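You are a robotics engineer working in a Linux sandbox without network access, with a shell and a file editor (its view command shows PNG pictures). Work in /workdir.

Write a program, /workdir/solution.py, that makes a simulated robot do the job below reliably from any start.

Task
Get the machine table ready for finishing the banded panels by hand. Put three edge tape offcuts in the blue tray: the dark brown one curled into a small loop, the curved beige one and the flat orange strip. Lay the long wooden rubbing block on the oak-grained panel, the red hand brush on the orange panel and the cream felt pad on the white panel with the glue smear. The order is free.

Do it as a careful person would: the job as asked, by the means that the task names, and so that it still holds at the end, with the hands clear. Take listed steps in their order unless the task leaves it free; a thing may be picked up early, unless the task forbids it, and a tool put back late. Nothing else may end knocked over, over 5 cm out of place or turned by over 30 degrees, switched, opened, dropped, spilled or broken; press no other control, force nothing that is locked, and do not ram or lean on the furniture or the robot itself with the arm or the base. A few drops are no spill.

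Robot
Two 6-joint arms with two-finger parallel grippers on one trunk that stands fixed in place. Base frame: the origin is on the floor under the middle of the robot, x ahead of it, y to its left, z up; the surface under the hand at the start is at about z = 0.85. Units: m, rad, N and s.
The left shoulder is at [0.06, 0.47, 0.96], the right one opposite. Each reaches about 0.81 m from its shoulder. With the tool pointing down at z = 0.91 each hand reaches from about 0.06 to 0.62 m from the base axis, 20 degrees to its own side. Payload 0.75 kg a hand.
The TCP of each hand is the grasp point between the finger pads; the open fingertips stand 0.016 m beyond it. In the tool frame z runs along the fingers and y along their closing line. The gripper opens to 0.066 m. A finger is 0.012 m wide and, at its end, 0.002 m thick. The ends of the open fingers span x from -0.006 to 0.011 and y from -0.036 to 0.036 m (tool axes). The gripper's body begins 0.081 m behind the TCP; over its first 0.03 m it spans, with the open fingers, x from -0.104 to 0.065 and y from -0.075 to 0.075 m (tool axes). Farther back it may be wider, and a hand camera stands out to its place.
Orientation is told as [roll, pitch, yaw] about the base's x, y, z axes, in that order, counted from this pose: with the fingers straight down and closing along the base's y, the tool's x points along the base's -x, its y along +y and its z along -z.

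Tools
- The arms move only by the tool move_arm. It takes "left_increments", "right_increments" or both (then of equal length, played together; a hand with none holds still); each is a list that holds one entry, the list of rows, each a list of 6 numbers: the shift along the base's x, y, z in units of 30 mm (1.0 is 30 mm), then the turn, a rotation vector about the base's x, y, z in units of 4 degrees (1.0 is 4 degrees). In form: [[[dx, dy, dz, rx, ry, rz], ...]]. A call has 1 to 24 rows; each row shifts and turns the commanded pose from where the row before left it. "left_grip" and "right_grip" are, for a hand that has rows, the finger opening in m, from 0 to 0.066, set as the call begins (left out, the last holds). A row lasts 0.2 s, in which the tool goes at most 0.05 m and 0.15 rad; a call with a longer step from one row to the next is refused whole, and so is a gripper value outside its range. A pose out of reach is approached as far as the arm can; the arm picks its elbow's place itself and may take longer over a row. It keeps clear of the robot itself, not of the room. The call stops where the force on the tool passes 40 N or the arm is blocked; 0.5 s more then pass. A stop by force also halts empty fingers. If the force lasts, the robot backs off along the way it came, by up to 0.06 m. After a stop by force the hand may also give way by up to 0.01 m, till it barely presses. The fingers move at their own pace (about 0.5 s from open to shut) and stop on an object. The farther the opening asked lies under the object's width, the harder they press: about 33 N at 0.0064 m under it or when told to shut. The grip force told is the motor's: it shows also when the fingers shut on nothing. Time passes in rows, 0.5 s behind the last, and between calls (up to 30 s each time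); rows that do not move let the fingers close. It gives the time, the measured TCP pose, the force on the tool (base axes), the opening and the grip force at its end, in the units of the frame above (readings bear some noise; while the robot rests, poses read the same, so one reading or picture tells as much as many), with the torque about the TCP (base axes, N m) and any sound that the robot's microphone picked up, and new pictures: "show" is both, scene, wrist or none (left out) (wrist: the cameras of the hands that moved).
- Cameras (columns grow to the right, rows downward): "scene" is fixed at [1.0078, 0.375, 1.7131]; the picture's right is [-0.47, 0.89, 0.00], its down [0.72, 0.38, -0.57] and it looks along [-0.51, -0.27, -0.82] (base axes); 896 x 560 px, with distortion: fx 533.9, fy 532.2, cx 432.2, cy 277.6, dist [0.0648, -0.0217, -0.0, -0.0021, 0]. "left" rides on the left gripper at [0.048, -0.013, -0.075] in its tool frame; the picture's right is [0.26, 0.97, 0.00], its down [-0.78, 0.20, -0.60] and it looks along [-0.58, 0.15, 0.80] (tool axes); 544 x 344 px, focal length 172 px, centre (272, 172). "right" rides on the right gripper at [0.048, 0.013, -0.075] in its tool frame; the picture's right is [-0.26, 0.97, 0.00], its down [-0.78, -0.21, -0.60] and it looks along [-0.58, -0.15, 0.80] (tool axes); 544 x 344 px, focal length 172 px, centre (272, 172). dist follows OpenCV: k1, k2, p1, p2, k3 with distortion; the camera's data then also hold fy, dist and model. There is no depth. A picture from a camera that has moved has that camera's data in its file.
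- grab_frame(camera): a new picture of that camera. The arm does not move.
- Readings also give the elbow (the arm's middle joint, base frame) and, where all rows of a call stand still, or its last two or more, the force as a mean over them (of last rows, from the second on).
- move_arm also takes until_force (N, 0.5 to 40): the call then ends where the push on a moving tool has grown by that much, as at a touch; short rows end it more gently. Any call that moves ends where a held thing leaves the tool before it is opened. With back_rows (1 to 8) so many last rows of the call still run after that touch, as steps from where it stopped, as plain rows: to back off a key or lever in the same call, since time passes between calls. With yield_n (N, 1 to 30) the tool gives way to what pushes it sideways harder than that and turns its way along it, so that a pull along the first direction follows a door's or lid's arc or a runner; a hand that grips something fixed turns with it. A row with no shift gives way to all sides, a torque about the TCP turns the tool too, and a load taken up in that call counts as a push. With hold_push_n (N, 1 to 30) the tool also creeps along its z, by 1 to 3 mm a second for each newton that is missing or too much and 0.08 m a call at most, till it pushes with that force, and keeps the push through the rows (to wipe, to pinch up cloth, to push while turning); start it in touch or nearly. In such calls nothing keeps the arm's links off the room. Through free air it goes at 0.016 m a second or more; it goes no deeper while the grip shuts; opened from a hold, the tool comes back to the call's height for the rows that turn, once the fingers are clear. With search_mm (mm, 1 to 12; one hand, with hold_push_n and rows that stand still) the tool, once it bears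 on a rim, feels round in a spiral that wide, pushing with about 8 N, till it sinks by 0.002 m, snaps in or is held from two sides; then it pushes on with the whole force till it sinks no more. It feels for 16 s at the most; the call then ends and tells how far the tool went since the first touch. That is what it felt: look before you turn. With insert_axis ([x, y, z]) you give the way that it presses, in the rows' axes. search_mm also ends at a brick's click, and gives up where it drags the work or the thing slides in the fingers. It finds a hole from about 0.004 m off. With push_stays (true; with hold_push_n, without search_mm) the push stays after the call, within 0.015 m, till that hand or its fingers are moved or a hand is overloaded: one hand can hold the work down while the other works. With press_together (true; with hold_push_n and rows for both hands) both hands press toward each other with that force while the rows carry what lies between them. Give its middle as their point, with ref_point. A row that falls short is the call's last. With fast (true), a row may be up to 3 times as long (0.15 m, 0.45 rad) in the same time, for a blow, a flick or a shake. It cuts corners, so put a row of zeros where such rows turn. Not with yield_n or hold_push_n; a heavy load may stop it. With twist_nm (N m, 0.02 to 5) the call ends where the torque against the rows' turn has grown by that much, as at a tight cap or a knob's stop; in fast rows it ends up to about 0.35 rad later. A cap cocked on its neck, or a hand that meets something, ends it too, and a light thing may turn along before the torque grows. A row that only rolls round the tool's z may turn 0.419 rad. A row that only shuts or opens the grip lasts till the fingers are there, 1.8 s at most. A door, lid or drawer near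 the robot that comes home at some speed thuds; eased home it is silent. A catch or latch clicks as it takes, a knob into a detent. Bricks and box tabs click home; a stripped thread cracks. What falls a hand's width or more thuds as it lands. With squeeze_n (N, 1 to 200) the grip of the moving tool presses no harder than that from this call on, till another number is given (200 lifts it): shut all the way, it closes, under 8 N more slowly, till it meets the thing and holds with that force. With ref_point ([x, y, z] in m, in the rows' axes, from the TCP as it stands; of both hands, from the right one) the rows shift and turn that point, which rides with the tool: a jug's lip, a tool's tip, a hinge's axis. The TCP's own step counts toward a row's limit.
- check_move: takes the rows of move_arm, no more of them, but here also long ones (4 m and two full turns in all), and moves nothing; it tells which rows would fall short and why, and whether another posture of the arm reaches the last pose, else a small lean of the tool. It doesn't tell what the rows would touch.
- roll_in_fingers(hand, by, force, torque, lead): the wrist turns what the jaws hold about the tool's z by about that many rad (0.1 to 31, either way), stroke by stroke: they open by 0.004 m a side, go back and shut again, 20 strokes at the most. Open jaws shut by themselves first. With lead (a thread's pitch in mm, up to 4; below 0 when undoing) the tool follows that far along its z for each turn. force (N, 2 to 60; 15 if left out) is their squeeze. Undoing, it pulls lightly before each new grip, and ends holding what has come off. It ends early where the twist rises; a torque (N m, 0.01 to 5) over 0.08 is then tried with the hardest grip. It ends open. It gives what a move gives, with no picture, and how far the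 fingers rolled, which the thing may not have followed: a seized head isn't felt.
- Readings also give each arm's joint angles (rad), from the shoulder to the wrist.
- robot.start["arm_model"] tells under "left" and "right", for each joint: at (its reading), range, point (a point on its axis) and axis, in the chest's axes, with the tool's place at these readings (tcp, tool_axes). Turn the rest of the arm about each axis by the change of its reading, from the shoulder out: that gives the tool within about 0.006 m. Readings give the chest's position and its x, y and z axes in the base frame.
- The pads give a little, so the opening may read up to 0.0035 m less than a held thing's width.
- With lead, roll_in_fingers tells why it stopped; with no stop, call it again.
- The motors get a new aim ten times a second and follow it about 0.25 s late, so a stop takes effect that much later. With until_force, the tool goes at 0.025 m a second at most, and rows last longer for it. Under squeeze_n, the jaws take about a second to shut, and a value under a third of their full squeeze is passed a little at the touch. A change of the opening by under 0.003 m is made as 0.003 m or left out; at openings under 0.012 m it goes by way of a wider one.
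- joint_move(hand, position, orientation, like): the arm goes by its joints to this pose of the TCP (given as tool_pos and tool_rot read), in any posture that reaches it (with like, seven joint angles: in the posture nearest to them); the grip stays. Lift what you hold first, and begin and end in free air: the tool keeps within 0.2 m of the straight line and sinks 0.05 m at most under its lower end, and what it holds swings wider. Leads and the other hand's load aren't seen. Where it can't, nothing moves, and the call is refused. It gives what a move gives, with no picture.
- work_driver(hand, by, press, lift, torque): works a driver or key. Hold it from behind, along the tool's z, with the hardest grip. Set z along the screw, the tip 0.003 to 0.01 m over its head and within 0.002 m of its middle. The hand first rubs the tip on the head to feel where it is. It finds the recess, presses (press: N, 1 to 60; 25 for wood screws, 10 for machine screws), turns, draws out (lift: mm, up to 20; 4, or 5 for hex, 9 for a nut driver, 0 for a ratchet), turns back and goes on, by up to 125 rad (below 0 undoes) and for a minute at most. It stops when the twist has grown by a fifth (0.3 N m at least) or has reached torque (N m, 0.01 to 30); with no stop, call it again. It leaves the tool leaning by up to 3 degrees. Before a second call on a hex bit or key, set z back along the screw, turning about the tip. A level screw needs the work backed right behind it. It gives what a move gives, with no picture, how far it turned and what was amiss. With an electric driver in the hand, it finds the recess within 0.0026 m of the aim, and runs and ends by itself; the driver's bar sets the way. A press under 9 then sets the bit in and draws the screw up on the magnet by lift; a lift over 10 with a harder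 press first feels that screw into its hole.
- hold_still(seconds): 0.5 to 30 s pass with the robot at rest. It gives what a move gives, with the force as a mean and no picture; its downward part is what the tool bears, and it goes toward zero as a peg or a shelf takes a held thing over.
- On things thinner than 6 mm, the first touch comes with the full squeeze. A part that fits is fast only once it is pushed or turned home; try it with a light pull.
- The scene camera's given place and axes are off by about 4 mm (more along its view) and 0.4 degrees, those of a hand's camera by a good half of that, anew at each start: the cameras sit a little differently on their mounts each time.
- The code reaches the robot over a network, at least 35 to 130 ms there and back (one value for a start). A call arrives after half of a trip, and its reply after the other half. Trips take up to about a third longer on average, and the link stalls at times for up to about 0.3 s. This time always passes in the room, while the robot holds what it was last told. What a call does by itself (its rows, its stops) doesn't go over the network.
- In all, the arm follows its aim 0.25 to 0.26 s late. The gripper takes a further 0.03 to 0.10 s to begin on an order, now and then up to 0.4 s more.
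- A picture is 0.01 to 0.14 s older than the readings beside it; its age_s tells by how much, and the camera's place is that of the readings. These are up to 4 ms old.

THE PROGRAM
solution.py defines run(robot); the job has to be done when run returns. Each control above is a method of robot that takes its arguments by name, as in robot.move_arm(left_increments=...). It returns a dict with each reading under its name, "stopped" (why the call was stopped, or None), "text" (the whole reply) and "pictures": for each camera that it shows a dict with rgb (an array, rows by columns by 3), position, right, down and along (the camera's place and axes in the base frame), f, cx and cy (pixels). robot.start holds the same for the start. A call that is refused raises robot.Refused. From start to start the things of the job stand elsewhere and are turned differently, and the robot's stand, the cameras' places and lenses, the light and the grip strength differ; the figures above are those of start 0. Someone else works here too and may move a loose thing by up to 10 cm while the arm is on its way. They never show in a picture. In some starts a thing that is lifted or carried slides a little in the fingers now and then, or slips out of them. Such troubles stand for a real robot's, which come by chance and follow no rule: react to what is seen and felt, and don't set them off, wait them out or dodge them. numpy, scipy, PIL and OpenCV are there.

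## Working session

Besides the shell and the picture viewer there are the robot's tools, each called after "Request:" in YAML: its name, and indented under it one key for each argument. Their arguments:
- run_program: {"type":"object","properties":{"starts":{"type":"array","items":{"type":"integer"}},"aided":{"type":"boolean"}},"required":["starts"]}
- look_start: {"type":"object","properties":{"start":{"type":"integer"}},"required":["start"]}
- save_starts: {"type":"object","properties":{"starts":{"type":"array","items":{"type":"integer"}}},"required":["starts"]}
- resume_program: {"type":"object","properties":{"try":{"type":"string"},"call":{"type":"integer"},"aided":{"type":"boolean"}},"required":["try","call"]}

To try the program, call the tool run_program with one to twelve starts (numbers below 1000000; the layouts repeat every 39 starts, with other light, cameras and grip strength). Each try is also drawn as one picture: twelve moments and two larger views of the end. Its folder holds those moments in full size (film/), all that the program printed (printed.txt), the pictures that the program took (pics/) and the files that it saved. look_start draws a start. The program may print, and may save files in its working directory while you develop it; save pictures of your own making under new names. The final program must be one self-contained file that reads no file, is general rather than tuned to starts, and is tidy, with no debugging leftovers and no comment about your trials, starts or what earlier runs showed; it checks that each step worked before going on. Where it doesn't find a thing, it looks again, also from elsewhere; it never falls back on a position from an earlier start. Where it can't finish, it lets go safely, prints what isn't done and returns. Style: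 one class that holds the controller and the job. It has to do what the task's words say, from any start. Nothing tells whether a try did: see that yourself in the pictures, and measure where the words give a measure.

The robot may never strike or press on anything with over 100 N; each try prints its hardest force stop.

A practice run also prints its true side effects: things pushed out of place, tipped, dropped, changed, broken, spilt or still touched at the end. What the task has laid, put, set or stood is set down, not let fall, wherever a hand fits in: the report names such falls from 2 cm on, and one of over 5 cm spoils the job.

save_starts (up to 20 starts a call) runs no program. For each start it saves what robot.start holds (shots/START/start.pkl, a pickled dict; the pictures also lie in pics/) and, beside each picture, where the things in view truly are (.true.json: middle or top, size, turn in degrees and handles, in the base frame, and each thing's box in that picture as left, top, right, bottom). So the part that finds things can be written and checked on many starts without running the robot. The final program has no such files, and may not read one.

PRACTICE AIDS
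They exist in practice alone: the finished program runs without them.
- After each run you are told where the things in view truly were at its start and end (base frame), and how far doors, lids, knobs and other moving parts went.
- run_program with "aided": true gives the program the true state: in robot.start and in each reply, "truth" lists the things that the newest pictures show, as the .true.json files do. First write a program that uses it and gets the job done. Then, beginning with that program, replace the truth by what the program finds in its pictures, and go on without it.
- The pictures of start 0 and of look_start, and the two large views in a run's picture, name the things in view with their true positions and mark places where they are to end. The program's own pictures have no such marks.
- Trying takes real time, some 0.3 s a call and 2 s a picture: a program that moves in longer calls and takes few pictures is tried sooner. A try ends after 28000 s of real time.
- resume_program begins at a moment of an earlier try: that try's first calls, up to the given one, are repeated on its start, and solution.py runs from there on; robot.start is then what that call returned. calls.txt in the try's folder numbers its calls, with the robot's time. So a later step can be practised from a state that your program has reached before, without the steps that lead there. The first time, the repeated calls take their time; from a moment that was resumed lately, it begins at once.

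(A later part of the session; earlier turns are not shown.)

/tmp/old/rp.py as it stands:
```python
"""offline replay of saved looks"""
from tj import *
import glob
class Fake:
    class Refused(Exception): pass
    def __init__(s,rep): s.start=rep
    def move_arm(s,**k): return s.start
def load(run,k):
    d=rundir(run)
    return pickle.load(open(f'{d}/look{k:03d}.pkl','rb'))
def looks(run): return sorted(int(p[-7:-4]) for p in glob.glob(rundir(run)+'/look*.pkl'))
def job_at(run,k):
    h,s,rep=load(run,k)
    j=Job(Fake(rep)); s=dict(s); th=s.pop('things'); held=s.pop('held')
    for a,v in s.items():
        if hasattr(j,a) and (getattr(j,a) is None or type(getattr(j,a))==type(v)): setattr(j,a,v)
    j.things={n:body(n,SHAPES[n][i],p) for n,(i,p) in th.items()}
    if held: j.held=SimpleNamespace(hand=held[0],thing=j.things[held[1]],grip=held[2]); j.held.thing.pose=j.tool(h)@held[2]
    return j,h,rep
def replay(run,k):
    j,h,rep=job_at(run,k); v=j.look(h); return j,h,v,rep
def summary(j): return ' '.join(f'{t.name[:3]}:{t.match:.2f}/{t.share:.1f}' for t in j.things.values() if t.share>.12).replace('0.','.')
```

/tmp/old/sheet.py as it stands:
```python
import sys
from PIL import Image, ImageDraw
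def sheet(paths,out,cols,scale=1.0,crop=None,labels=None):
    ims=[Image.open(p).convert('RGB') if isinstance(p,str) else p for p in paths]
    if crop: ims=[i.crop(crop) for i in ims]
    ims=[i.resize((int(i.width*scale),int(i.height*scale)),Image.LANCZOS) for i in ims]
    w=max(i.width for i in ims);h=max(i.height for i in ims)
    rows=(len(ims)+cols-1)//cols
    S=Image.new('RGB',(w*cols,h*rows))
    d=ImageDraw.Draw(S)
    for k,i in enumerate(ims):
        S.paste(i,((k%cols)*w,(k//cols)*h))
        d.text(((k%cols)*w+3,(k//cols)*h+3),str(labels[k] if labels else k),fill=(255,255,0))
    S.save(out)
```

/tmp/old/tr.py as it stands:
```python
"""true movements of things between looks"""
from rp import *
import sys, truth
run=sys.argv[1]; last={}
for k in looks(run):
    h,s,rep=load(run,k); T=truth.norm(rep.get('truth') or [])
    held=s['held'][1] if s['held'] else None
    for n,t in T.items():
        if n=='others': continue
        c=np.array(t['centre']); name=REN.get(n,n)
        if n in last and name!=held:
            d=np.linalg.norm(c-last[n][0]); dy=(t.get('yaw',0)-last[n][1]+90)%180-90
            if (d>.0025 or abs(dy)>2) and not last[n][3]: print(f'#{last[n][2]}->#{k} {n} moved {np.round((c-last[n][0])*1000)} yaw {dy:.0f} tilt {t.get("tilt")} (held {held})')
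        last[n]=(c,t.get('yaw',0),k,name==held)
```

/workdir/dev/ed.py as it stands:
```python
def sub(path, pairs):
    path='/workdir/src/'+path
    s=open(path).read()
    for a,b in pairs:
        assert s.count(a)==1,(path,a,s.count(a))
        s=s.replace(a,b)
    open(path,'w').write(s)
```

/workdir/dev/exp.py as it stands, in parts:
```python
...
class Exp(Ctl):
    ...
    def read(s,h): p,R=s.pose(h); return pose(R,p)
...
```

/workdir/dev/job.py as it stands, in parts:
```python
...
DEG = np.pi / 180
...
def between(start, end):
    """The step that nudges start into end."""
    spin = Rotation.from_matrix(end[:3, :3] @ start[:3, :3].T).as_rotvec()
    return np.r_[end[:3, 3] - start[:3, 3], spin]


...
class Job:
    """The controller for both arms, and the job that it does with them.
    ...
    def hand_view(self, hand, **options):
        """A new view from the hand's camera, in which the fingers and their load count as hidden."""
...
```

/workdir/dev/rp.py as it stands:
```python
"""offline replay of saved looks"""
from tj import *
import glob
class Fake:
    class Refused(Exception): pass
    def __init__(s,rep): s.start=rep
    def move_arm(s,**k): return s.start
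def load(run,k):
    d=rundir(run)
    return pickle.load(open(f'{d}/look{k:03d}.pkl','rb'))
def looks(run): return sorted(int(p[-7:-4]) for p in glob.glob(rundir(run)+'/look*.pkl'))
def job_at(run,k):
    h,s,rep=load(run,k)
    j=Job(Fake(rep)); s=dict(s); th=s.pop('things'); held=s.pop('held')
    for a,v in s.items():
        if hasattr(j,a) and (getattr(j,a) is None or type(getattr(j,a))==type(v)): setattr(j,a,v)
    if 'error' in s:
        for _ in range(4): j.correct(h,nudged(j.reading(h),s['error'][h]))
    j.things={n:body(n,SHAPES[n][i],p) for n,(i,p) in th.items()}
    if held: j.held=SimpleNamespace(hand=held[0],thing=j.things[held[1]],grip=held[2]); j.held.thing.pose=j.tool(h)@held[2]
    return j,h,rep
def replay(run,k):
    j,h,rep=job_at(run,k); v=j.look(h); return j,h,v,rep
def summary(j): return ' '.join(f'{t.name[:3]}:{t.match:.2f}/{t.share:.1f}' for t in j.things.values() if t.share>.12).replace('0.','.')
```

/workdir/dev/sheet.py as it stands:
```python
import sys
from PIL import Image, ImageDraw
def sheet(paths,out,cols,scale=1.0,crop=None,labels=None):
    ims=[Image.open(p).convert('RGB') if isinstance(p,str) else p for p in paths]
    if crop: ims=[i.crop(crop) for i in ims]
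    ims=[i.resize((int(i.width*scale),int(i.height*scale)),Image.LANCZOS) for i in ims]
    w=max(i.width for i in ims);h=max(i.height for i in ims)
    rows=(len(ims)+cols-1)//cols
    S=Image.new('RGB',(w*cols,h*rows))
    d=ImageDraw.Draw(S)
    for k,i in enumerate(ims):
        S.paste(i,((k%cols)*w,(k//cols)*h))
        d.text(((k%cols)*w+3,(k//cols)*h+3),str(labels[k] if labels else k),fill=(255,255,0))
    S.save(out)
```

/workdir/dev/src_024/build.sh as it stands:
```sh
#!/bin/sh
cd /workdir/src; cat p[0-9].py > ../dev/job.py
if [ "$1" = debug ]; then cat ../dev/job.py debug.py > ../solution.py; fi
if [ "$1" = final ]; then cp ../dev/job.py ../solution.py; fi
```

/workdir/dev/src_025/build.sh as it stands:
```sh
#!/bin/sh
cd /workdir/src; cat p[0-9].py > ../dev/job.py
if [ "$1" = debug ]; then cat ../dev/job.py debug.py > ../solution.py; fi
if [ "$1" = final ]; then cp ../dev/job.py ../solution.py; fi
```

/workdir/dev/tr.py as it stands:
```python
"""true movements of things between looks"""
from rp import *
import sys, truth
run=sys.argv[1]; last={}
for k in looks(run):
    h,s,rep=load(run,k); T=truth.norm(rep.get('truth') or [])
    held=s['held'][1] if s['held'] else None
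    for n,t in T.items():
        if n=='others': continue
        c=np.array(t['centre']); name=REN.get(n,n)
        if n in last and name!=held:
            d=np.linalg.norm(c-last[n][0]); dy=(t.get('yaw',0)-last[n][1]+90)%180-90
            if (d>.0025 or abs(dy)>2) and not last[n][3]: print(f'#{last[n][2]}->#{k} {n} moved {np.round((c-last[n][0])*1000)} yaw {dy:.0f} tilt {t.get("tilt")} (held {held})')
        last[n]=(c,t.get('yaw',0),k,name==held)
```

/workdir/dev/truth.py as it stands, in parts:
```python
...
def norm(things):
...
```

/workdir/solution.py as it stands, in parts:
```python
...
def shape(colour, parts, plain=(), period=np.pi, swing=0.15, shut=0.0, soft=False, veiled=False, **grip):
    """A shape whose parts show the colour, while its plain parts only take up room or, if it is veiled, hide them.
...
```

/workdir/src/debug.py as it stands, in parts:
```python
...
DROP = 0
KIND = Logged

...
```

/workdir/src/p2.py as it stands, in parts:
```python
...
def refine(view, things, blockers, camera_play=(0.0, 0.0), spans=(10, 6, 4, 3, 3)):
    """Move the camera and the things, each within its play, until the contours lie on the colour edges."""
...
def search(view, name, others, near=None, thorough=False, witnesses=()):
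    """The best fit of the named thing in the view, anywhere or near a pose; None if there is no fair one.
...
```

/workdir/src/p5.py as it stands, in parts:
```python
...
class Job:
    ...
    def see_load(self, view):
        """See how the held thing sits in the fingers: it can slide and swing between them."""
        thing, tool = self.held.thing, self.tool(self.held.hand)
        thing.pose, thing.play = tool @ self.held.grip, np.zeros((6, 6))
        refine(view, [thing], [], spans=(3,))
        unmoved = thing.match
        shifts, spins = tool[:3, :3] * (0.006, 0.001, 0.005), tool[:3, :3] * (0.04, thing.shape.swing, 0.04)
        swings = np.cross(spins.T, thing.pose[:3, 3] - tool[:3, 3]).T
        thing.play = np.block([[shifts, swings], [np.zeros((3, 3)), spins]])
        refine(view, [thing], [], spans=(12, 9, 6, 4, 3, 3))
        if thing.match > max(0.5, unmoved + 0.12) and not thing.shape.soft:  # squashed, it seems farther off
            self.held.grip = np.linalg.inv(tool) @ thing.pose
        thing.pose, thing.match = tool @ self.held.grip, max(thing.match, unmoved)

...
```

Request:
run_program:
  starts: [208,201,1029,206]
  aided: true

```text
start 208: the program ran to its end; ended at 303 s after 197 calls; force stops 0; side effects: none; picture: runs/030_start208/film.png
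truly, at the start (base frame, m): curled dark offcut middle [0.293, 0.331, 0.859], turned -1.0 degrees; blue offcut tray middle [0.497, 0.19, 0.872], turned 104.0 degrees; curled tape offcut middle [0.336, 0.213, 0.861], turned 113.0 degrees; wooden rubbing block middle [0.458, -0.01, 0.866], turned 0.0 degrees; oak drawer panel middle [0.668, 0.11, 0.859], turned 90.0 degrees; hand brush middle [0.406, 0.47, 0.889], turned -9.0 degrees; orange shelf panel middle [0.749, 0.418, 0.859], turned -79.0 degrees; hard felt pad middle [0.371, 0.07, 0.862], turned -101.0 degrees; white door panel middle [0.55, -0.157, 0.859], turned -5.0 degrees; tape offcut middle [0.499, 0.046, 0.85], turned -14.0 degrees; tape offcut middle [0.456, 0.193, 0.854], turned 104.0 degrees; tape offcut middle [0.483, 0.188, 0.854], turned 104.0 degrees; tape offcut middle [0.507, 0.202, 0.854], turned 104.0 degrees; tool drawer middle [0.362, 0.003, 0.677], slid to 0.0 (shut 0.0, open 0.34)
truly, at the end (base frame, m): curled dark offcut middle [0.474, 0.211, 0.865], turned -55.0 degrees; blue offcut tray middle [0.497, 0.19, 0.872], turned 104.0 degrees; curled tape offcut middle [0.539, 0.206, 0.866], turned 93.0 degrees; wooden rubbing block middle [0.67, 0.15, 0.884], turned -52.0 degrees; oak drawer panel middle [0.668, 0.11, 0.859], turned 90.0 degrees; hand brush middle [0.698, 0.444, 0.907], turned -20.0 degrees; orange shelf panel middle [0.749, 0.418, 0.859], turned -79.0 degrees; hard felt pad middle [0.547, -0.158, 0.88], turned -133.0 degrees; white door panel middle [0.55, -0.157, 0.859], turned -5.0 degrees; tape offcut middle [0.508, 0.18, 0.855], turned 21.0 degrees; tape offcut middle [0.456, 0.193, 0.854], turned 104.0 degrees; tape offcut middle [0.483, 0.188, 0.854], turned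 104.0 degrees; tape offcut middle [0.507, 0.202, 0.854], turned 104.0 degrees; spares drawer middle [0.362, 0.463, 0.677], slid to 0.0 (shut 0.0, open 0.34); pressure roller middle [0.63, 0.608, 0.884], turned to 0.0 degrees (shut 0.0, open 360.0)
truly, parts that move: tool drawer slides from 0 (shut) to 340 (open) mm: 0 at the start, 0 to 0 on the way, 0 at the end; spares drawer slides from 0 (shut) to 340 (open) mm: 0 at the start, 0 to 0 on the way, 0 at the end; pressure roller turns from 0 (shut) to 360 (open) degrees: 0 at the start, 0 to 0 on the way, 0 at the end; glue roller turns from 0 (shut) to 360 (open) degrees: 0 at the start, 0 to 0 on the way, 0 at the end; glue pot lid turns from 0 (shut) to 105 (open) degrees: -0 at the start, -0 to -0 on the way, -0 at the end
Done: all six things are seen in their places.

start 201: the program ran to its end; ended at 337 s after 217 calls; force stops 0; side effects: none; picture: runs/030_start201/film.png
truly, at the start (base frame, m): curled dark offcut middle [0.267, 0.095, 0.859], turned -119.0 degrees; blue offcut tray middle [0.49, -0.04, 0.872], turned 90.0 degrees; curled tape offcut middle [0.348, -0.035, 0.861], turned -151.0 degrees; wooden rubbing block middle [0.427, -0.247, 0.866], turned -164.0 degrees; oak drawer panel middle [0.66, -0.14, 0.859], turned 90.0 degrees; hand brush middle [0.422, 0.277, 0.889], turned -84.0 degrees; orange shelf panel middle [0.74, 0.159, 0.859], turned 156.0 degrees; hard felt pad middle [0.347, -0.161, 0.862], turned 3.0 degrees; white door panel middle [0.532, -0.409, 0.859], turned -168.0 degrees; tape offcut middle [0.541, -0.156, 0.85], turned 177.0 degrees; tape offcut middle [0.451, -0.027, 0.854], turned 90.0 degrees; tape offcut middle [0.476, -0.039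, 0.854], turned 90.0 degrees; tape offcut middle [0.503, -0.031, 0.854], turned 90.0 degrees; part label middle [0.66, -0.14, 0.868], turned 90.0 degrees; tool drawer middle [0.362, -0.247, 0.677], slid to 0.0 (shut 0.0, open 0.34); spares drawer middle [0.362, 0.213, 0.677], slid to 0.0 (shut 0.0, open 0.34)
truly, at the end (base frame, m): curled dark offcut middle [0.512, -0.029, 0.865], turned -114.0 degrees; blue offcut tray middle [0.489, -0.029, 0.872], turned 92.0 degrees; curled tape offcut middle [0.46, -0.044, 0.866], turned -106.0 degrees; wooden rubbing block middle [0.652, -0.192, 0.884], turned 52.0 degrees; oak drawer panel middle [0.66, -0.14, 0.859], turned 90.0 degrees; hand brush middle [0.733, 0.164, 0.907], turned 157.0 degrees; orange shelf panel middle [0.74, 0.159, 0.859], turned 157.0 degrees; hard felt pad middle [0.533, -0.409, 0.88], turned -33.0 degrees; white door panel middle [0.532, -0.409, 0.859], turned -168.0 degrees; tape offcut middle [0.507, -0.051, 0.855], turned -178.0 degrees; glue pot lid middle [0.62, 0.49, 0.976], turned to -0.0 degrees (shut 0.0, open 105.0); pressure roller middle [0.63, 0.358, 0.884], turned to 0.0 degrees (shut 0.0, open 360.0); tool drawer middle [0.362, -0.247, 0.677], slid to 0.0 (shut 0.0, open 0.34); spares drawer middle [0.362, 0.213, 0.677], slid to 0.0 (shut 0.0, open 0.34); main switch middle [0.223, 0.55, 0.655], turned to 60.0 degrees (shut 0.0, open 60.0)
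truly, parts that move: tool drawer slides from 0 (shut) to 340 (open) mm: 0 at the start, 0 to 0 on the way, 0 at the end; spares drawer slides from 0 (shut) to 340 (open) mm: 0 at the start, 0 to 0 on the way, 0 at the end; glue pot lid turns from 0 (shut) to 105 (open) degrees: -0 at the start, -0 to -0 on the way, -0 at the end; pressure roller turns from 0 (shut) to 360 (open) degrees: 0 at the start, 0 to 0 on the way, 0 at the end; main switch turns from 0 (shut) to 60 (open) degrees: 60 at the start, 60 to 60 on the way, 60 at the end; glue roller turns from 0 (shut) to 360 (open) degrees: 0 at the start, 0 to 0 on the way, 0 at the end
Trying again: the block has moved.
Done: all six things are seen in their places.

start 1029: the program ran to its end; ended at 317 s after 202 calls; force stops 0; side effects: none; picture: runs/030_start1029/film.png
truly, at the start (base frame, m): curled dark offcut middle [0.385, 0.199, 0.859], turned -173.0 degrees; blue offcut tray middle [0.47, -0.038, 0.872], turned 90.0 degrees; curled tape offcut middle [0.315, -0.03, 0.861], turned -36.0 degrees; wooden rubbing block middle [0.418, -0.258, 0.866], turned 9.0 degrees; oak drawer panel middle [0.64, -0.138, 0.859], turned 90.0 degrees; hand brush middle [0.461, 0.403, 0.889], turned -72.0 degrees; orange shelf panel middle [0.732, 0.227, 0.859], turned -20.0 degrees; hard felt pad middle [0.325, -0.166, 0.862], turned -103.0 degrees; white door panel middle [0.48, -0.388, 0.859], turned 0.0 degrees; tape offcut middle [0.503, -0.179, 0.85], turned 51.0 degrees; tape offcut middle [0.431, -0.025, 0.854], turned 90.0 degrees; tape offcut middle [0.456, -0.037, 0.854], turned 90.0 degrees; tape offcut middle [0.483, -0.029, 0.854], turned 90.0 degrees; part label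 middle [0.64, -0.138, 0.868], turned 90.0 degrees; tool drawer middle [0.412, -0.197, 0.677], slid to 0.0 (shut 0.0, open 0.34)
truly, at the end (base frame, m): curled dark offcut middle [0.493, -0.019, 0.864], turned 108.0 degrees; blue offcut tray middle [0.47, -0.038, 0.872], turned 90.0 degrees; curled tape offcut middle [0.444, -0.038, 0.866], turned -107.0 degrees; wooden rubbing block middle [0.64, -0.15, 0.884], turned 52.0 degrees; oak drawer panel middle [0.64, -0.138, 0.859], turned 90.0 degrees; hand brush middle [0.734, 0.225, 0.907], turned 166.0 degrees; orange shelf panel middle [0.732, 0.227, 0.859], turned -20.0 degrees; hard felt pad middle [0.482, -0.388, 0.88], turned -142.0 degrees; white door panel middle [0.48, -0.388, 0.859], turned 0.0 degrees; tape offcut middle [0.48, -0.067, 0.855], turned -1.0 degrees; glue pot lid middle [0.67, 0.54, 0.976], turned to -0.0 degrees (shut 0.0, open 105.0); pressure roller middle [0.68, 0.408, 0.884], turned to 0.0 degrees (shut 0.0, open 360.0); spares drawer middle [0.412, 0.263, 0.677], slid to 0.0 (shut 0.0, open 0.34)
truly, parts that move: tool drawer slides from 0 (shut) to 340 (open) mm: 0 at the start, 0 to 0 on the way, 0 at the end; glue pot lid turns from 0 (shut) to 105 (open) degrees: -0 at the start, -0 to -0 on the way, -0 at the end; pressure roller turns from 0 (shut) to 360 (open) degrees: 0 at the start, 0 to 0 on the way, 0 at the end; spares drawer slides from 0 (shut) to 340 (open) mm: 0 at the start, 0 to 0 on the way, 0 at the end; glue roller turns from 0 (shut) to 360 (open) degrees: 0 at the start, 0 to 0 on the way, 0 at the end
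Trying again: the curve has moved.
Done: all six things are seen in their places.

start 206: the program ran to its end; ended at 303 s after 190 calls; force stops 0; side effects: none; picture: runs/030_start206/film.png
truly, at the start (base frame, m): curled dark offcut middle [0.376, 0.275, 0.859], turned 125.0 degrees; blue offcut tray middle [0.467, 0.028, 0.872], turned 93.0 degrees; curled tape offcut middle [0.323, 0.042, 0.861], turned 161.0 degrees; wooden rubbing block middle [0.363, -0.224, 0.866], turned 163.0 degrees; oak drawer panel middle [0.637, -0.09, 0.859], turned 90.0 degrees; hand brush middle [0.475, 0.383, 0.889], turned -86.0 degrees; orange shelf panel middle [0.687, 0.243, 0.859], turned -117.0 degrees; hard felt pad middle [0.303, -0.121, 0.862], turned 127.0 degrees; white door panel middle [0.374, -0.363, 0.859], turned -2.0 degrees; tape offcut middle [0.492, -0.157, 0.85], turned -158.0 degrees; tape offcut middle [0.427, 0.039, 0.854], turned 93.0 degrees; tape offcut middle [0.453, 0.028, 0.854], turned 93.0 degrees; tape offcut middle [0.479, 0.038, 0.854], turned 93.0 degrees; shelf label middle [0.615, 0.19, 0.868], turned -117.0 degrees; spares drawer middle [0.362, 0.263, 0.677], slid to 0.0 (shut 0.0, open 0.34)
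truly, at the end (base frame, m): curled dark offcut middle [0.449, 0.035, 0.865], turned 121.0 degrees; blue offcut tray middle [0.467, 0.028, 0.872], turned 93.0 degrees; curled tape offcut middle [0.503, 0.043, 0.866], turned 88.0 degrees; wooden rubbing block middle [0.638, -0.109, 0.884], turned 52.0 degrees; oak drawer panel middle [0.637, -0.09, 0.859], turned 90.0 degrees; hand brush middle [0.713, 0.263, 0.907], turned -154.0 degrees; orange shelf panel middle [0.687, 0.243, 0.859], turned -117.0 degrees; hard felt pad middle [0.375, -0.363, 0.88], turned 133.0 degrees; white door panel middle [0.374, -0.363, 0.859], turned -2.0 degrees; tape offcut middle [0.471, 0.052, 0.855], turned -91.0 degrees; glue pot lid middle [0.62, 0.54, 0.976], turned to -0.0 degrees (shut 0.0, open 105.0); pressure roller middle [0.63, 0.408, 0.884], turned to 0.0 degrees (shut 0.0, open 360.0); spares drawer middle [0.362, 0.263, 0.677], slid to 0.0 (shut 0.0, open 0.34); shelf label middle [0.615, 0.19, 0.868], turned -117.0 degrees; glue roller middle [0.686, 0.422, 0.884], turned to 0.0 degrees (shut 0.0, open 360.0); tape offcut middle [0.427, 0.039, 0.854], turned 93.0 degrees
truly, parts that move: spares drawer slides from 0 (shut) to 340 (open) mm: 0 at the start, 0 to 0 on the way, 0 at the end; glue pot lid turns from 0 (shut) to 105 (open) degrees: -0 at the start, -0 to -0 on the way, -0 at the end; pressure roller turns from 0 (shut) to 360 (open) degrees: 0 at the start, 0 to 0 on the way, 0 at the end; glue roller turns from 0 (shut) to 360 (open) degrees: 0 at the start, 0 to 0 on the way, 0 at the end; tool drawer slides from 0 (shut) to 340 (open) mm: 0 at the start, 0 to 0 on the way, 0 at the end; emergency stop button slides from 0 (shut) to 8 (open) mm: 0 at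 the start, 0 to 0 on the way, 0 at the end
Done: all six things are seen in their places.
```

```bash
cd /workdir/dev; python - <<'E'
from sheet import sheet
import glob,os,json
d='/workdir/runs/025_start201/pics/'
L=sorted(os.path.basename(f)[:-4] for f in glob.glob(d+'*.png'))
print([(l,json.load(open(d+l+'.json'))['position'][2]) if 'scene' not in l else l for l in L[40:]])
E
grep -n "tra:\|PLAN\|LAY" ../runs/030_start201/log.txt | grep -A12 "PLAN strip" | cut -c1-170 | head -24; python tr.py 30:201 | head -20
```

```text
[('154_right', 0.9357), ('158_right', 0.9611), '159_scene', ('162_right', 1.0313), ('167_right', 0.9574), ('174_right', 0.9499), ('177_right', 1.0011), ('181_right', 0.9461), '184_scene', ('185_right', 0.9578), ('188_right', 0.9943), '190_scene', ('191_right', 1.0107), ('194_right', 0.9992), ('198_right', 0.9428), '200_scene', ('201_right', 0.9497), ('204_right', 0.9915), ('207_right', 0.9429), ('214_right', 0.994), '215_scene', ('218_right', 1.0153), ('221_right', 0.9402), ('227_right', 0.9436), ('230_right', 0.9876), ('233_right', 0.9361), ('239_right', 0.9822), '242_scene', ('243_left', 1.1166), ('244_right', 1.1205)]
83:PLAN strip c115 cost 9.5 (6.9) right at [10.7 0.0] tilt -15 open 0.04 [('[465.4 -235.4]', 0), ('[236.2 -189.9]', 0)]
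86:  #32 c119 r t197 z0.959 err[0.6 1.1 0.6][-1.8 -1.7 3.2] d2.8/0.5 tra:.81/.8 ora:.97/.2 oak:1.00/.5 blo:.94/.3 pad:.67/.1 str:1.00/1.0 cur:.93/.5
88:  #33 c123 r t202 z0.880 err[2.2 -1.0 -0.9][-1.8 -2.0 3.4] d3.7/0.4 tra:.77/.3 oak:.96/.4 str:1.00/1.0
91:  #34 c128 r t210 z0.863 err[0.3 -4.0 -2.8][-3.3 -1.5 4.5] d4.5/1.7 w0.0216 tra:.79/.2<10> str:1.00/.5
94:  #35 c130 r t216 z0.866 err[2.3 -0.5 -1.5][-2.2 -2.4 4.9] d0.0/0.0 w0.0216 tra:.79/.2<10> str:1.00/.5
97:  #36 c132 r t218 z0.866 err[2.6 0.0 -1.6][-2.0 -2.4 5.0] d0.0/0.0 w0.0216 tra:.79/.2<10> str:.98/.5
101:  #38 c137 scene edge 0.2240 -0.2 tra:.94/1.0 ora:.92/1.0 oak:1.00/.9 bru:.96/1.0 blo:.95/1.0 whi:.97/1.0 pad:.90/1.0 str:.96/1.0 loo:.98/1.0 cur:.88/1.0
102:PLAN strip c137 cost 1.8 (0.2) right at [-26.6 0.0] tilt 20 open 0.04 
110:LAY strip c 148
111:  #42 c151 r t249 z0.951 err[-0.4 3.0 -0.5][-2.3 -2.5 3.5] d3.7/0.5 w0.0216 tra:.99/.4 ora:.98/.3 oak:.94/.2 pad:.99/.3 str:.94/.4
114:  #43 c154 r t252 z0.896 err[-2.1 5.7 -0.4][-3.0 -2.4 4.3] d2.5/0.9 w0.0216 tra:.82/.4 str:.98/.4
117:  #44 c159 r t257 z0.928 err[-0.8 4.2 -0.4][-2.5 -2.6 3.8] d1.6/0.6 tra:.92/.4 oak:.79/.3 blo:.99/.2 pad:1.00/.1 str:1.00/1.0
118:  #45 c160 scene edge 0.2240 -0.2 tra:.83/1.0 ora:.92/1.0 oak:1.00/.9 bru:.97/1.0 blo:.96/1.0 whi:.97/1.0 pad:.87/1.0 str:1.00/.9 loo:.94/1.0 cur:.87/1.0
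119:PLAN curve c160 cost 2.0 (0.5) right at [1.1 12.2] tilt 30 open 0.022 
120:  #46 c163 r t263 z0.979 err[-2.1 4.5 -1.8][-1.7 -3.3 3.6] d1.4/0.4 tra:.95/.8 ora:.96/.2 oak:.99/.2 bru:.94/.5 blo:.99/.5 str:.99/.8 loo:.92/.5 cur:.95/.6
122:  #47 c167 r t267 z0.903 err[-4.1 4.9 -1.8][-1.6 -3.0 4.0] d1.6/0.2 tra:.93/.4 bru:.94/.4 loo:.86/.4 cur:.84/.7
124:  #48 c169 r t269 z0.902 err[-3.9 4.9 -1.3][-1.6 -2.9 4.0] d0.3/0.1 tra:.96/.3 bru:.95/.5 loo:.85/.5 cur:.87/.7
127:  #49 c175 r t275 z0.904 err[-3.8 5.0 -0.9][-1.6 -2.8 4.0] d0.3/0.1 dgrip[6.1 -1.9 1.3][-1.2 -0.1 -7.2] w0.0018 tra:.81/.2 whi:1.00/.1 loo:.84/.4 cur:.79/.4
129:LAY curve c 175
130:  #50 c178 r t282 z0.952 err[-0.6 2.3 -3.7][-1.3 -3.2 2.8] d3.9/0.5 w0.0018 tra:.97/.4 oak:1.00/.3 str:1.00/.8 loo:.90/.8 cur:.83/.4
#12->#13 block moved [ 44. -63.   0.] yaw 3 tilt 0 (held None)
#32->#33 tray moved [-1.  4.  0.] yaw 1 tilt 0 (held None)
#33->#34 tray moved [-1.  7.  0.] yaw 1 tilt 0 (held strip)
```

```bash
cd /workdir/dev; python - <<'E'
from sheet import sheet
d='/workdir/runs/025_start201/pics/'
L=['167_right','174_right','177_right','181_right','185_right','188_right','191_right','194_right','198_right','201_right','204_right','207_right']
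sheet([d+l+'.png' for l in L],'/workdir/view/a.png',4,crop=(110,0,430,230),scale=1.15,labels=L); print('ok')
E
```

```text
ok
```

View /workdir/view/a.png

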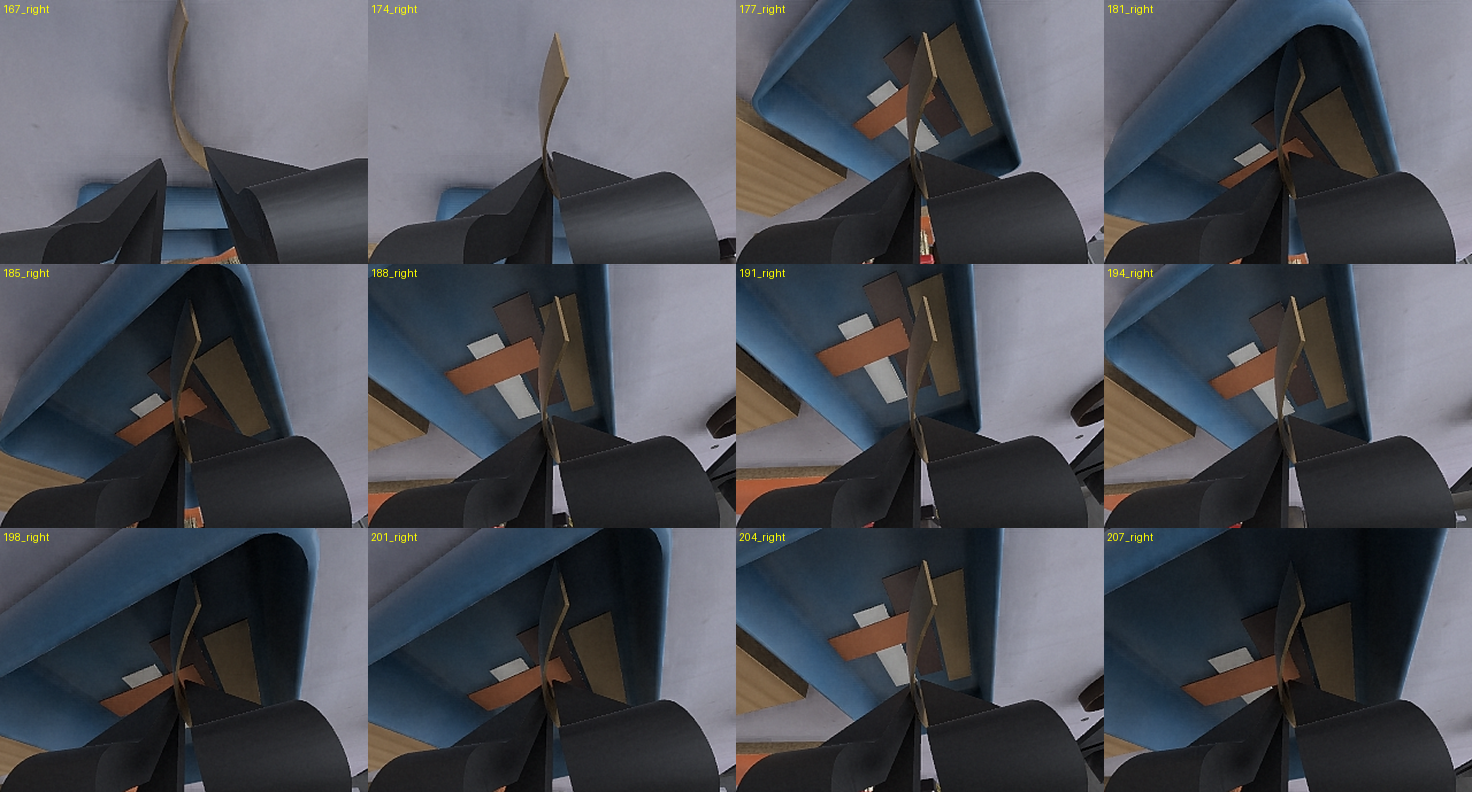

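```bash
cd /workdir/dev; python - <<'E'
import glob,re
for f in sorted(glob.glob('../runs/0[123]*/log.txt')):
    r=f.split('/')[2]
    if int(r[:3])<19: continue
    L=open(f).read().split('\n'); name=None
    for i,l in enumerate(L):
        if l.startswith('LAY'): name=l.split()[1]
        if l.startswith('PLAN') or l.startswith('SURVEY'): name=None
        if name in('curve','loop','strip') and 'dgrip' in l:
            m=re.search(name[:3]+r':([\d.]+)',l)
            print(r[:3]+':'+r[9:],l.split()[0],name,re.search(r'z0\.\d+',l).group(),re.search(r'dgrip\S.*?\]\[.*?\]',l).group(),m and m.group(1),L[i+1].strip()[10:] if 'load' in L[i+1] else '')
E
```

```text
019:56 #47 curve z0.899 dgrip[2.4 -2.6 3.8][2.5 -0.3 -3.0] .92 tilt 4 z [0.875, 0.905] | mine tilt 3 z 0.874 0.897
019:56 #53 loop z0.943 dgrip[-0.9 -0.5 2.7][-0.0 0.8 0.0] .88 tilt 5 z [0.91, 0.937] | mine tilt 3 z 0.914 0.936
019:56 #80 strip z0.933 dgrip[-1.2 -0.2 0.1][-0.1 0.8 0.4] .99 tilt 9 z [0.917, 0.927] | mine tilt 5 z 0.919 0.926
019:57 #35 strip z0.949 dgrip[-1.1 -0.2 -0.2][-0.2 1.6 0.2] .97 tilt 4 z [0.934, 0.944] | mine tilt 1 z 0.938 0.941
019:57 #42 curve z0.954 dgrip[3.1 0.6 -0.9][-1.2 -0.5 -0.9] .90 tilt 1 z [0.932, 0.955] | mine tilt 1 z 0.932 0.955
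019:58 #35 strip z0.948 dgrip[0.8 0.1 -0.1][0.0 -3.1 -0.0] .89 tilt 9 z [0.931, 0.942] | mine tilt 3 z 0.935 0.940
019:58 #36 strip z0.898 dgrip[1.7 0.3 -0.2][0.2 -1.8 0.2] .97 tilt 6 z [0.882, 0.891] | mine tilt 2 z 0.886 0.890
019:58 #44 curve z0.895 dgrip[3.2 0.5 -1.5][5.5 -0.5 -2.5] .96 tilt 3 z [0.874, 0.903] | mine tilt 6 z 0.873 0.900
019:60 #36 strip z0.896 dgrip[1.7 0.4 -0.5][0.1 -1.6 0.6] .92 tilt 10 z [0.877, 0.889] | mine tilt 6 z 0.879 0.887
019:60 #44 curve z0.892 dgrip[7.7 -1.4 -3.0][0.9 -0.2 0.5] .65 tilt 0 z [0.871, 0.894] | mine tilt 1 z 0.875 0.897
019:63 #37 curve z0.890 dgrip[-6.4 0.5 -0.3][-6.6 1.2 -0.7] .66 tilt 2 z [0.872, 0.898] | mine tilt 7 z 0.871 0.897
019:63 #61 strip z0.942 dgrip[-1.5 -0.3 -0.8][-0.2 2.0 0.2] 1.00 tilt 13 z [0.922, 0.936] | mine tilt 10 z 0.923 0.937
019:81 #35 strip z0.941 dgrip[-2.8 -0.7 0.1][-0.8 2.9 2.1] 1.00 tilt 13 z [0.92, 0.934] | mine tilt 11 z 0.920 0.935
019:81 #36 strip z0.896 dgrip[0.2 0.1 -0.2][0.2 -2.3 -0.3] .96 tilt 11 z [0.878, 0.89] | mine tilt 6 z 0.880 0.888
019:81 #43 curve z0.960 dgrip[-0.5 -0.2 0.2][0.1 0.2 -0.0] .91 tilt 2 z [0.933, 0.959] | mine tilt 2 z 0.933 0.958
019:81 #44 curve z0.897 dgrip[-0.5 1.3 3.7][-6.8 -1.1 1.8] .95 tilt 1 z [0.873, 0.896] | mine tilt 7 z 0.864 0.890
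019:87 #29 strip z0.892 dgrip[1.2 0.2 1.4][0.3 4.8 -0.8] .64 tilt 22 z [0.861, 0.881] | mine tilt 6 z 0.873 0.881
021:103 #38 strip z0.933 dgrip[1.1 0.7 -1.1][0.6 -14.6 1.9] .93 tilt 20 z [0.907, 0.926] | mine tilt 16 z 0.907 0.928
021:103 #41 strip z0.916 dgrip[0.6 0.2 -0.7][0.3 -1.9 0.2] .95 tilt 6 z [0.904, 0.913] | mine tilt 1 z 0.906 0.908
021:103 #56 loop z0.959 dgrip[0.1 0.8 -1.5][-0.4 0.2 -1.0] .93 tilt 5 z [0.935, 0.963] | mine tilt 1 z 0.938 0.957
021:105 #43 curve z0.955 dgrip[-1.4 -0.2 2.1][0.1 0.0 -0.4] .95 tilt 1 z [0.929, 0.952] | mine tilt 1 z 0.931 0.953
021:110 #37 strip z0.940 dgrip[-1.4 -0.2 -0.4][-0.1 4.0 -0.2] .99 tilt 12 z [0.919, 0.932] | mine tilt 9 z 0.922 0.933
021:115 #58 loop z0.927 dgrip[-1.0 -0.0 1.4][1.2 1.6 0.3] .88 tilt 3 z [0.906, 0.927] | mine tilt 4 z 0.904 0.927
021:82 #36 strip z0.940 dgrip[2.2 0.4 -0.2][0.4 -3.0 1.4] .98 tilt 16 z [0.915, 0.932] | mine tilt 12 z 0.918 0.934
022:120 #108 loop z0.957 dgrip[0.9 1.2 -0.2][1.3 0.4 -6.1] .78 tilt 11 z [0.93, 0.97] | mine tilt 1 z 0.934 0.953
022:122 #66 strip z0.889 dgrip[-0.0 -0.3 -1.7][-0.2 3.2 0.3] 1.00 tilt 7 z [0.874, 0.883] | mine tilt 7 z 0.875 0.885
022:122 #72 curve z0.940 dgrip[1.2 -0.4 3.5][0.6 0.7 -1.8] .99 tilt 4 z [0.912, 0.943] | mine tilt 2 z 0.911 0.935
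022:123 #65 strip z0.936 dgrip[1.9 0.4 -0.3][0.5 -1.9 0.5] .99 tilt 174 z [0.922, 0.931] | mine tilt 2 z 0.925 0.929
022:123 #73 curve z0.893 dgrip[9.0 -1.4 -4.7][1.2 -0.2 0.6] .63 tilt 1 z [0.872, 0.895] | mine tilt 1 z 0.877 0.900
022:123 #79 loop z0.935 dgrip[-0.4 1.7 0.3][0.0 0.4 -1.2] .87 tilt 5 z [0.911, 0.935] | mine tilt 5 z 0.913 0.935
022:125 #63 strip z0.948 dgrip[0.2 -0.3 -0.2][-0.9 14.0 1.9] .78 tilt 163 z [0.919, 0.936] | mine tilt 11 z 0.920 0.934
022:125 #66 strip z0.937 dgrip[-1.4 -0.4 -1.0][-0.8 0.0 1.6] .86 tilt 173 z [0.919, 0.928] | mine tilt 1 z 0.921 0.924
022:132 #45 strip z0.950 dgrip[1.0 0.2 -0.4][0.1 -4.7 -0.0] .98 tilt 11 z [0.93, 0.942] | mine tilt 7 z 0.932 0.943
022:132 #59 loop z0.950 dgrip[1.1 0.7 -0.3][-0.2 -0.3 -1.1] .97 tilt 1 z [0.925, 0.946] | mine tilt 1 z 0.927 0.947
024:133 #43 curve z0.893 dgrip[-0.8 -0.8 -0.4][-0.5 -0.4 -1.3] 1.00 tilt 1 z [0.874, 0.897] | mine tilt 1 z 0.871 0.895
024:134 #51 strip z0.917 dgrip[-0.9 0.5 -0.9][0.6 -8.1 1.5] 1.00 tilt 26 z [0.882, 0.907] | mine tilt 33 z 0.878 0.917
024:136 #42 curve z0.953 dgrip[-0.3 -0.6 -2.3][-1.5 -0.0 -0.6] .93 tilt 2 z [0.928, 0.952] | mine tilt 1 z 0.931 0.954
024:138 #42 loop z0.947 dgrip[-0.3 -0.7 0.1][-0.1 -0.1 -2.2] .93 tilt 1 z [0.923, 0.942] | mine tilt 2 z 0.923 0.944
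024:140 #36 strip z0.947 dgrip[1.0 0.2 0.1][0.0 -1.4 0.5] .99 tilt 6 z [0.933, 0.942] | mine tilt 1 z 0.935 0.937
024:140 #51 loop z0.896 dgrip[0.1 0.0 -1.8][-3.2 -1.0 -0.0] .82 tilt 6 z [0.87, 0.899] | mine tilt 4 z 0.875 0.896
024:141 #30 curve z0.890 dgrip[-1.0 -0.5 2.7][-7.0 -0.6 0.0] .80 tilt 3 z [0.867, 0.894] | mine tilt 7 z 0.866 0.892
024:141 #36 loop z0.946 dgrip[-1.0 0.9 0.8][0.7 -0.1 5.5] .86 tilt 0 z [0.924, 0.942] | mine tilt 0 z 0.923 0.941
024:141 #52 strip z0.939 dgrip[0.1 -0.1 -0.3][0.0 4.2 -0.1] .99 tilt 1 z [0.921, 0.934] | mine tilt 3 z 0.929 0.934
024:142 #42 curve z0.946 dgrip[2.9 -1.5 -2.6][-1.2 -0.0 -3.3] .62 tilt 1 z [0.924, 0.947] | mine tilt 2 z 0.933 0.955
024:142 #43 curve z0.891 dgrip[-7.4 1.7 8.0][0.9 -0.4 -1.1] .79 tilt 1 z [0.87, 0.893] | mine tilt 1 z 0.870 0.893
024:143 #55 loop z0.951 dgrip[1.3 0.9 3.3][0.0 0.1 -1.9] .93 tilt 1 z [0.928, 0.947] | mine tilt 0 z 0.926 0.945
030:1029 #48 curve z0.940 dgrip[-0.6 0.4 2.7][0.1 0.2 -0.2] .63 tilt 3 z [0.916, 0.94] | mine tilt 1 z 0.916 0.939
030:206 #35 strip z0.933 dgrip[2.2 0.5 -0.1][0.5 -1.2 1.2] 1.00 tilt 12 z [0.915, 0.928] | mine tilt 6 z 0.918 0.927
030:206 #42 curve z0.948 dgrip[0.9 -0.4 1.0][-0.1 -0.2 -1.2] 1.00 tilt 0 z [0.924, 0.946] | mine tilt 1 z 0.922 0.945
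```

```bash
cd /workdir/dev; export OMP_NUM_THREADS=1 OPENBLAS_NUM_THREADS=1; cat > y4.py <<'E'
from rp import *
import re,job
out=[]
def see(self,view):
    thing, tool = self.held.thing, self.tool(self.held.hand)
    thing.pose, thing.play = tool @ self.held.grip, np.zeros((6, 6))
    refine(view, [thing], [], spans=(3,)); u=thing.match
    g=self.held.grip; orig(self,view); e=between(np.linalg.inv(g),np.linalg.inv(self.held.grip))
    out.append((round(u,2),round(thing.match,2),round(np.linalg.norm(e[:3])*1000),round(np.linalg.norm(e[3:])/DEG)))
orig=Job.see_load; Job.see_load=see
for f in sorted(glob.glob('../runs/0[23]*/log.txt')):
    r=f.split('/')[2]
    if int(r[:3])<21: continue
    name=None; s=''
    for l in open(f):
        if l.startswith('PLAN'): name=l.split()[1]
        if name in('curve','loop') and re.search(r' w0\.0',l):
            k=int(l.split()[0][1:]); j,h,rep=job_at(r[:3]+':'+r[9:],k)
            if j.held and j.held.thing.name==name:
                try: j.hand_view(h)
                except RuntimeError: pass
                s+=f' {name[0]}{k}:'+(('%.2f'%out[-1][0])[1:] if out[-1][2]+out[-1][3]==0 else '(%.2f>%.2f %dmm %dd)'%out[-1])
    if '(' in s: print(r[1:3]+':'+r[9:],s)
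E
python y4.py | cut -c1-230
```

```text
21:103  c48:(0.34>0.91 5mm 2d) c49:.80 c50:.88 l55:.46 l56:(0.71>0.93 2mm 1d) l57:.94
21:105  c42:(0.81>0.98 4mm 1d) c43:(0.82>0.95 3mm 0d) c44:.86 l49:.91 l50:.91 l51:.88
21:106  c49:.01 c50:.31 c51:.33 l56:(0.31>0.92 2mm 2d) l57:.89 l58:.78
21:109  c41:(0.59>0.99 1mm 1d) c42:.91 c43:.80 l49:(0.80>0.92 1mm 1d) l50:.77 l51:.85
21:110  c43:(0.29>0.95 3mm 1d) c44:.95 c45:.87 l50:(0.38>0.92 1mm 3d) l51:.91 l52:.86
21:111  c29:(0.77>0.99 5mm 2d) c30:.98 c31:.57 l37:(0.70>0.92 2mm 0d) l38:.84 l39:.87
21:112  c42:(0.03>0.91 4mm 6d) c43:.90 c44:.65 l55:(0.73>0.97 2mm 2d) l56:.94 l57:.91
21:115  c50:(0.35>1.00 2mm 5d) c51:.97 c52:.99 l57:.86 l58:(0.75>0.88 2mm 2d) l59:.82
21:116  c43:(0.15>1.00 1mm 2d) c44:.95 c45:.50 l50:(0.75>0.88 2mm 1d) l51:.87 l52:.78
21:79  c42:(0.30>0.98 2mm 2d) c43:.91 c44:.75 l49:(0.74>0.94 2mm 1d) l50:.94 l51:.75
21:82  c42:(0.25>0.97 1mm 2d) c43:.93 c44:.58 l56:(0.70>0.91 1mm 1d) l57:.95 l58:.76
22:119  c56:(0.80>1.00 1mm 0d) c63:(0.30>0.98 2mm 3d) c64:.97 c65:.94 l70:(0.68>0.88 1mm 2d) l71:.90 l72:.72
22:120  c76:(0.00>0.55 7mm 2d) c92:(0.58>0.99 4mm 4d) c93:.96 c94:.93 l99:(0.66>0.82 2mm 4d) l107:(0.41>0.53 4mm 2d) l108:(0.59>0.78 1mm 6d) l109:.62
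22:122  c71:(0.53>0.97 2mm 5d) c72:(0.37>0.99 4mm 2d) c73:.00 l78:(0.66>0.91 2mm 2d) l85:(0.38>0.92 2mm 3d) l86:.93 l87:.90
22:123  c71:(0.51>0.96 1mm 2d) c72:.98 c73:(0.35>0.63 10mm 1d) l78:.11 l79:(0.56>0.87 2mm 1d) l80:.62
22:124  c104:(0.26>0.66 4mm 1d) l119:.69 l120:.71 l121:.75 c156:(0.27>0.61 14mm 3d) c157:.91 c158:.90 c160:.90 c161:.91 c162:.91
22:125  c72:(0.34>1.00 3mm 3d) c79:.81 c80:.82 c81:.82 l86:(0.44>0.93 2mm 1d) l94:(0.41>0.86 2mm 1d) l95:.93 l96:.80
22:128  c72:(0.33>1.00 1mm 2d) l91:(0.77>0.95 1mm 2d) l92:.90 l93:.89
22:130  c41:(0.21>1.00 1mm 2d) c42:.99 c43:.99 l48:(0.53>0.85 1mm 1d) l49:.87 l50:.53
22:132  c51:(0.10>0.96 4mm 5d) c52:.93 c53:.89 l58:(0.63>0.87 2mm 1d) l59:(0.84>0.97 1mm 1d) l60:.85
24:119  c35:(0.75>1.00 1mm 2d) c36:.99 c37:.00 l48:(0.45>0.83 4mm 2d) l49:.85 l50:.79
24:133  c41:.94 c42:.88 c43:(0.84>1.00 1mm 1d) l48:(0.51>0.95 2mm 4d) l49:.89 l50:.71
24:134  c27:(0.51>0.96 4mm 6d) c28:.91 c29:.86 l34:(0.66>0.91 2mm 2d) l35:.88 l36:.79
24:135  c41:(0.60>0.97 3mm 1d) c42:.98 c43:.92 l48:(0.84>0.98 1mm 1d) l49:.98 l50:.95
24:136  c41:(0.36>0.70 11mm 3d) c42:(0.72>0.93 2mm 2d) c43:.80 l48:(0.43>0.85 1mm 3d) l49:.90 l50:.82
24:137  c41:(0.23>1.00 1mm 6d) c42:.99 c43:.98 l48:.75 l49:.82 l50:.83
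24:138  c34:(0.32>0.96 1mm 2d) c35:.90 c36:.56 l41:.89 l42:(0.78>0.93 1mm 2d) l43:.67
24:139  c41:(0.37>0.88 4mm 2d) c42:.81 c43:.82 l48:(0.50>0.89 2mm 2d) l49:.89 l50:.67
24:140  c42:.78 c43:.50 c44:.68 l49:.60 l50:.84 l51:(0.44>0.82 2mm 3d)
24:141  c28:(0.52>0.85 4mm 2d) c29:.64 c30:(0.50>0.80 3mm 7d) l35:.08 l36:(0.43>0.86 2mm 6d) l37:.70
24:142  c41:(0.29>0.50 9mm 3d) c42:(0.38>0.62 4mm 4d) c43:(0.49>0.79 11mm 2d) l48:(0.27>0.93 3mm 4d) l49:.92 l50:.90
24:143  c41:(0.15>0.99 4mm 2d) c42:.95 c43:.87 l54:(0.71>0.91 1mm 1d) l55:(0.79>0.93 4mm 2d) l56:.78
30:1029  c47:.44 c48:(0.46>0.63 3mm 0d) c49:.61 l55:(0.66>0.90 2mm 1d) l56:.91 l57:.85
30:201  c49:(0.24>0.79 7mm 7d) c50:.79 c51:.39 l56:(0.41>0.58 2mm 1d) l57:.90 l58:.87
30:206  c41:(0.20>1.00 2mm 4d) c42:(0.64>1.00 1mm 1d) c43:.99 l48:(0.73>0.89 1mm 1d) l49:.78 l50:.67
30:208  c42:(0.19>0.99 6mm 3d) c43:.98 c44:.99 l49:(0.48>0.84 1mm 1d) l50:.94 l51:.83
```

```bash
cd /workdir/dev; export OMP_NUM_THREADS=1 OPENBLAS_NUM_THREADS=1; python - <<'E'
from ed import sub
sub('p5.py',[("""        \"\"\"See how the held thing sits in the fingers: it can slide and swing between them.\"\"\"
""","""        \"\"\"See how the held thing sits in the fingers: it can slide and swing between them.

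        The fit misleads for a squashed thing, and for thin tape with the tray's offcuts behind it.
        \"\"\"
"""),
("""        if thing.match > max(0.5, unmoved + 0.12) and not thing.shape.soft:  # squashed, it seems farther off
""","""        misleading = thing.shape.soft or (thing.shape.width < 0.002 and self.held.layings > 0)
        if thing.match > max(0.5, unmoved + 0.12) and not misleading:
""")])
sub('debug.py',[("KIND = Logged","KIND = Refusing")])
s=open('rp.py').read().replace("grip=held[2]);","grip=held[2],layings=0);"); open('rp.py','w').write(s)
E
sh ../src/build.sh debug; python -c "import ast;ast.parse(open('/workdir/solution.py').read())"
```

```text
(no output)
```

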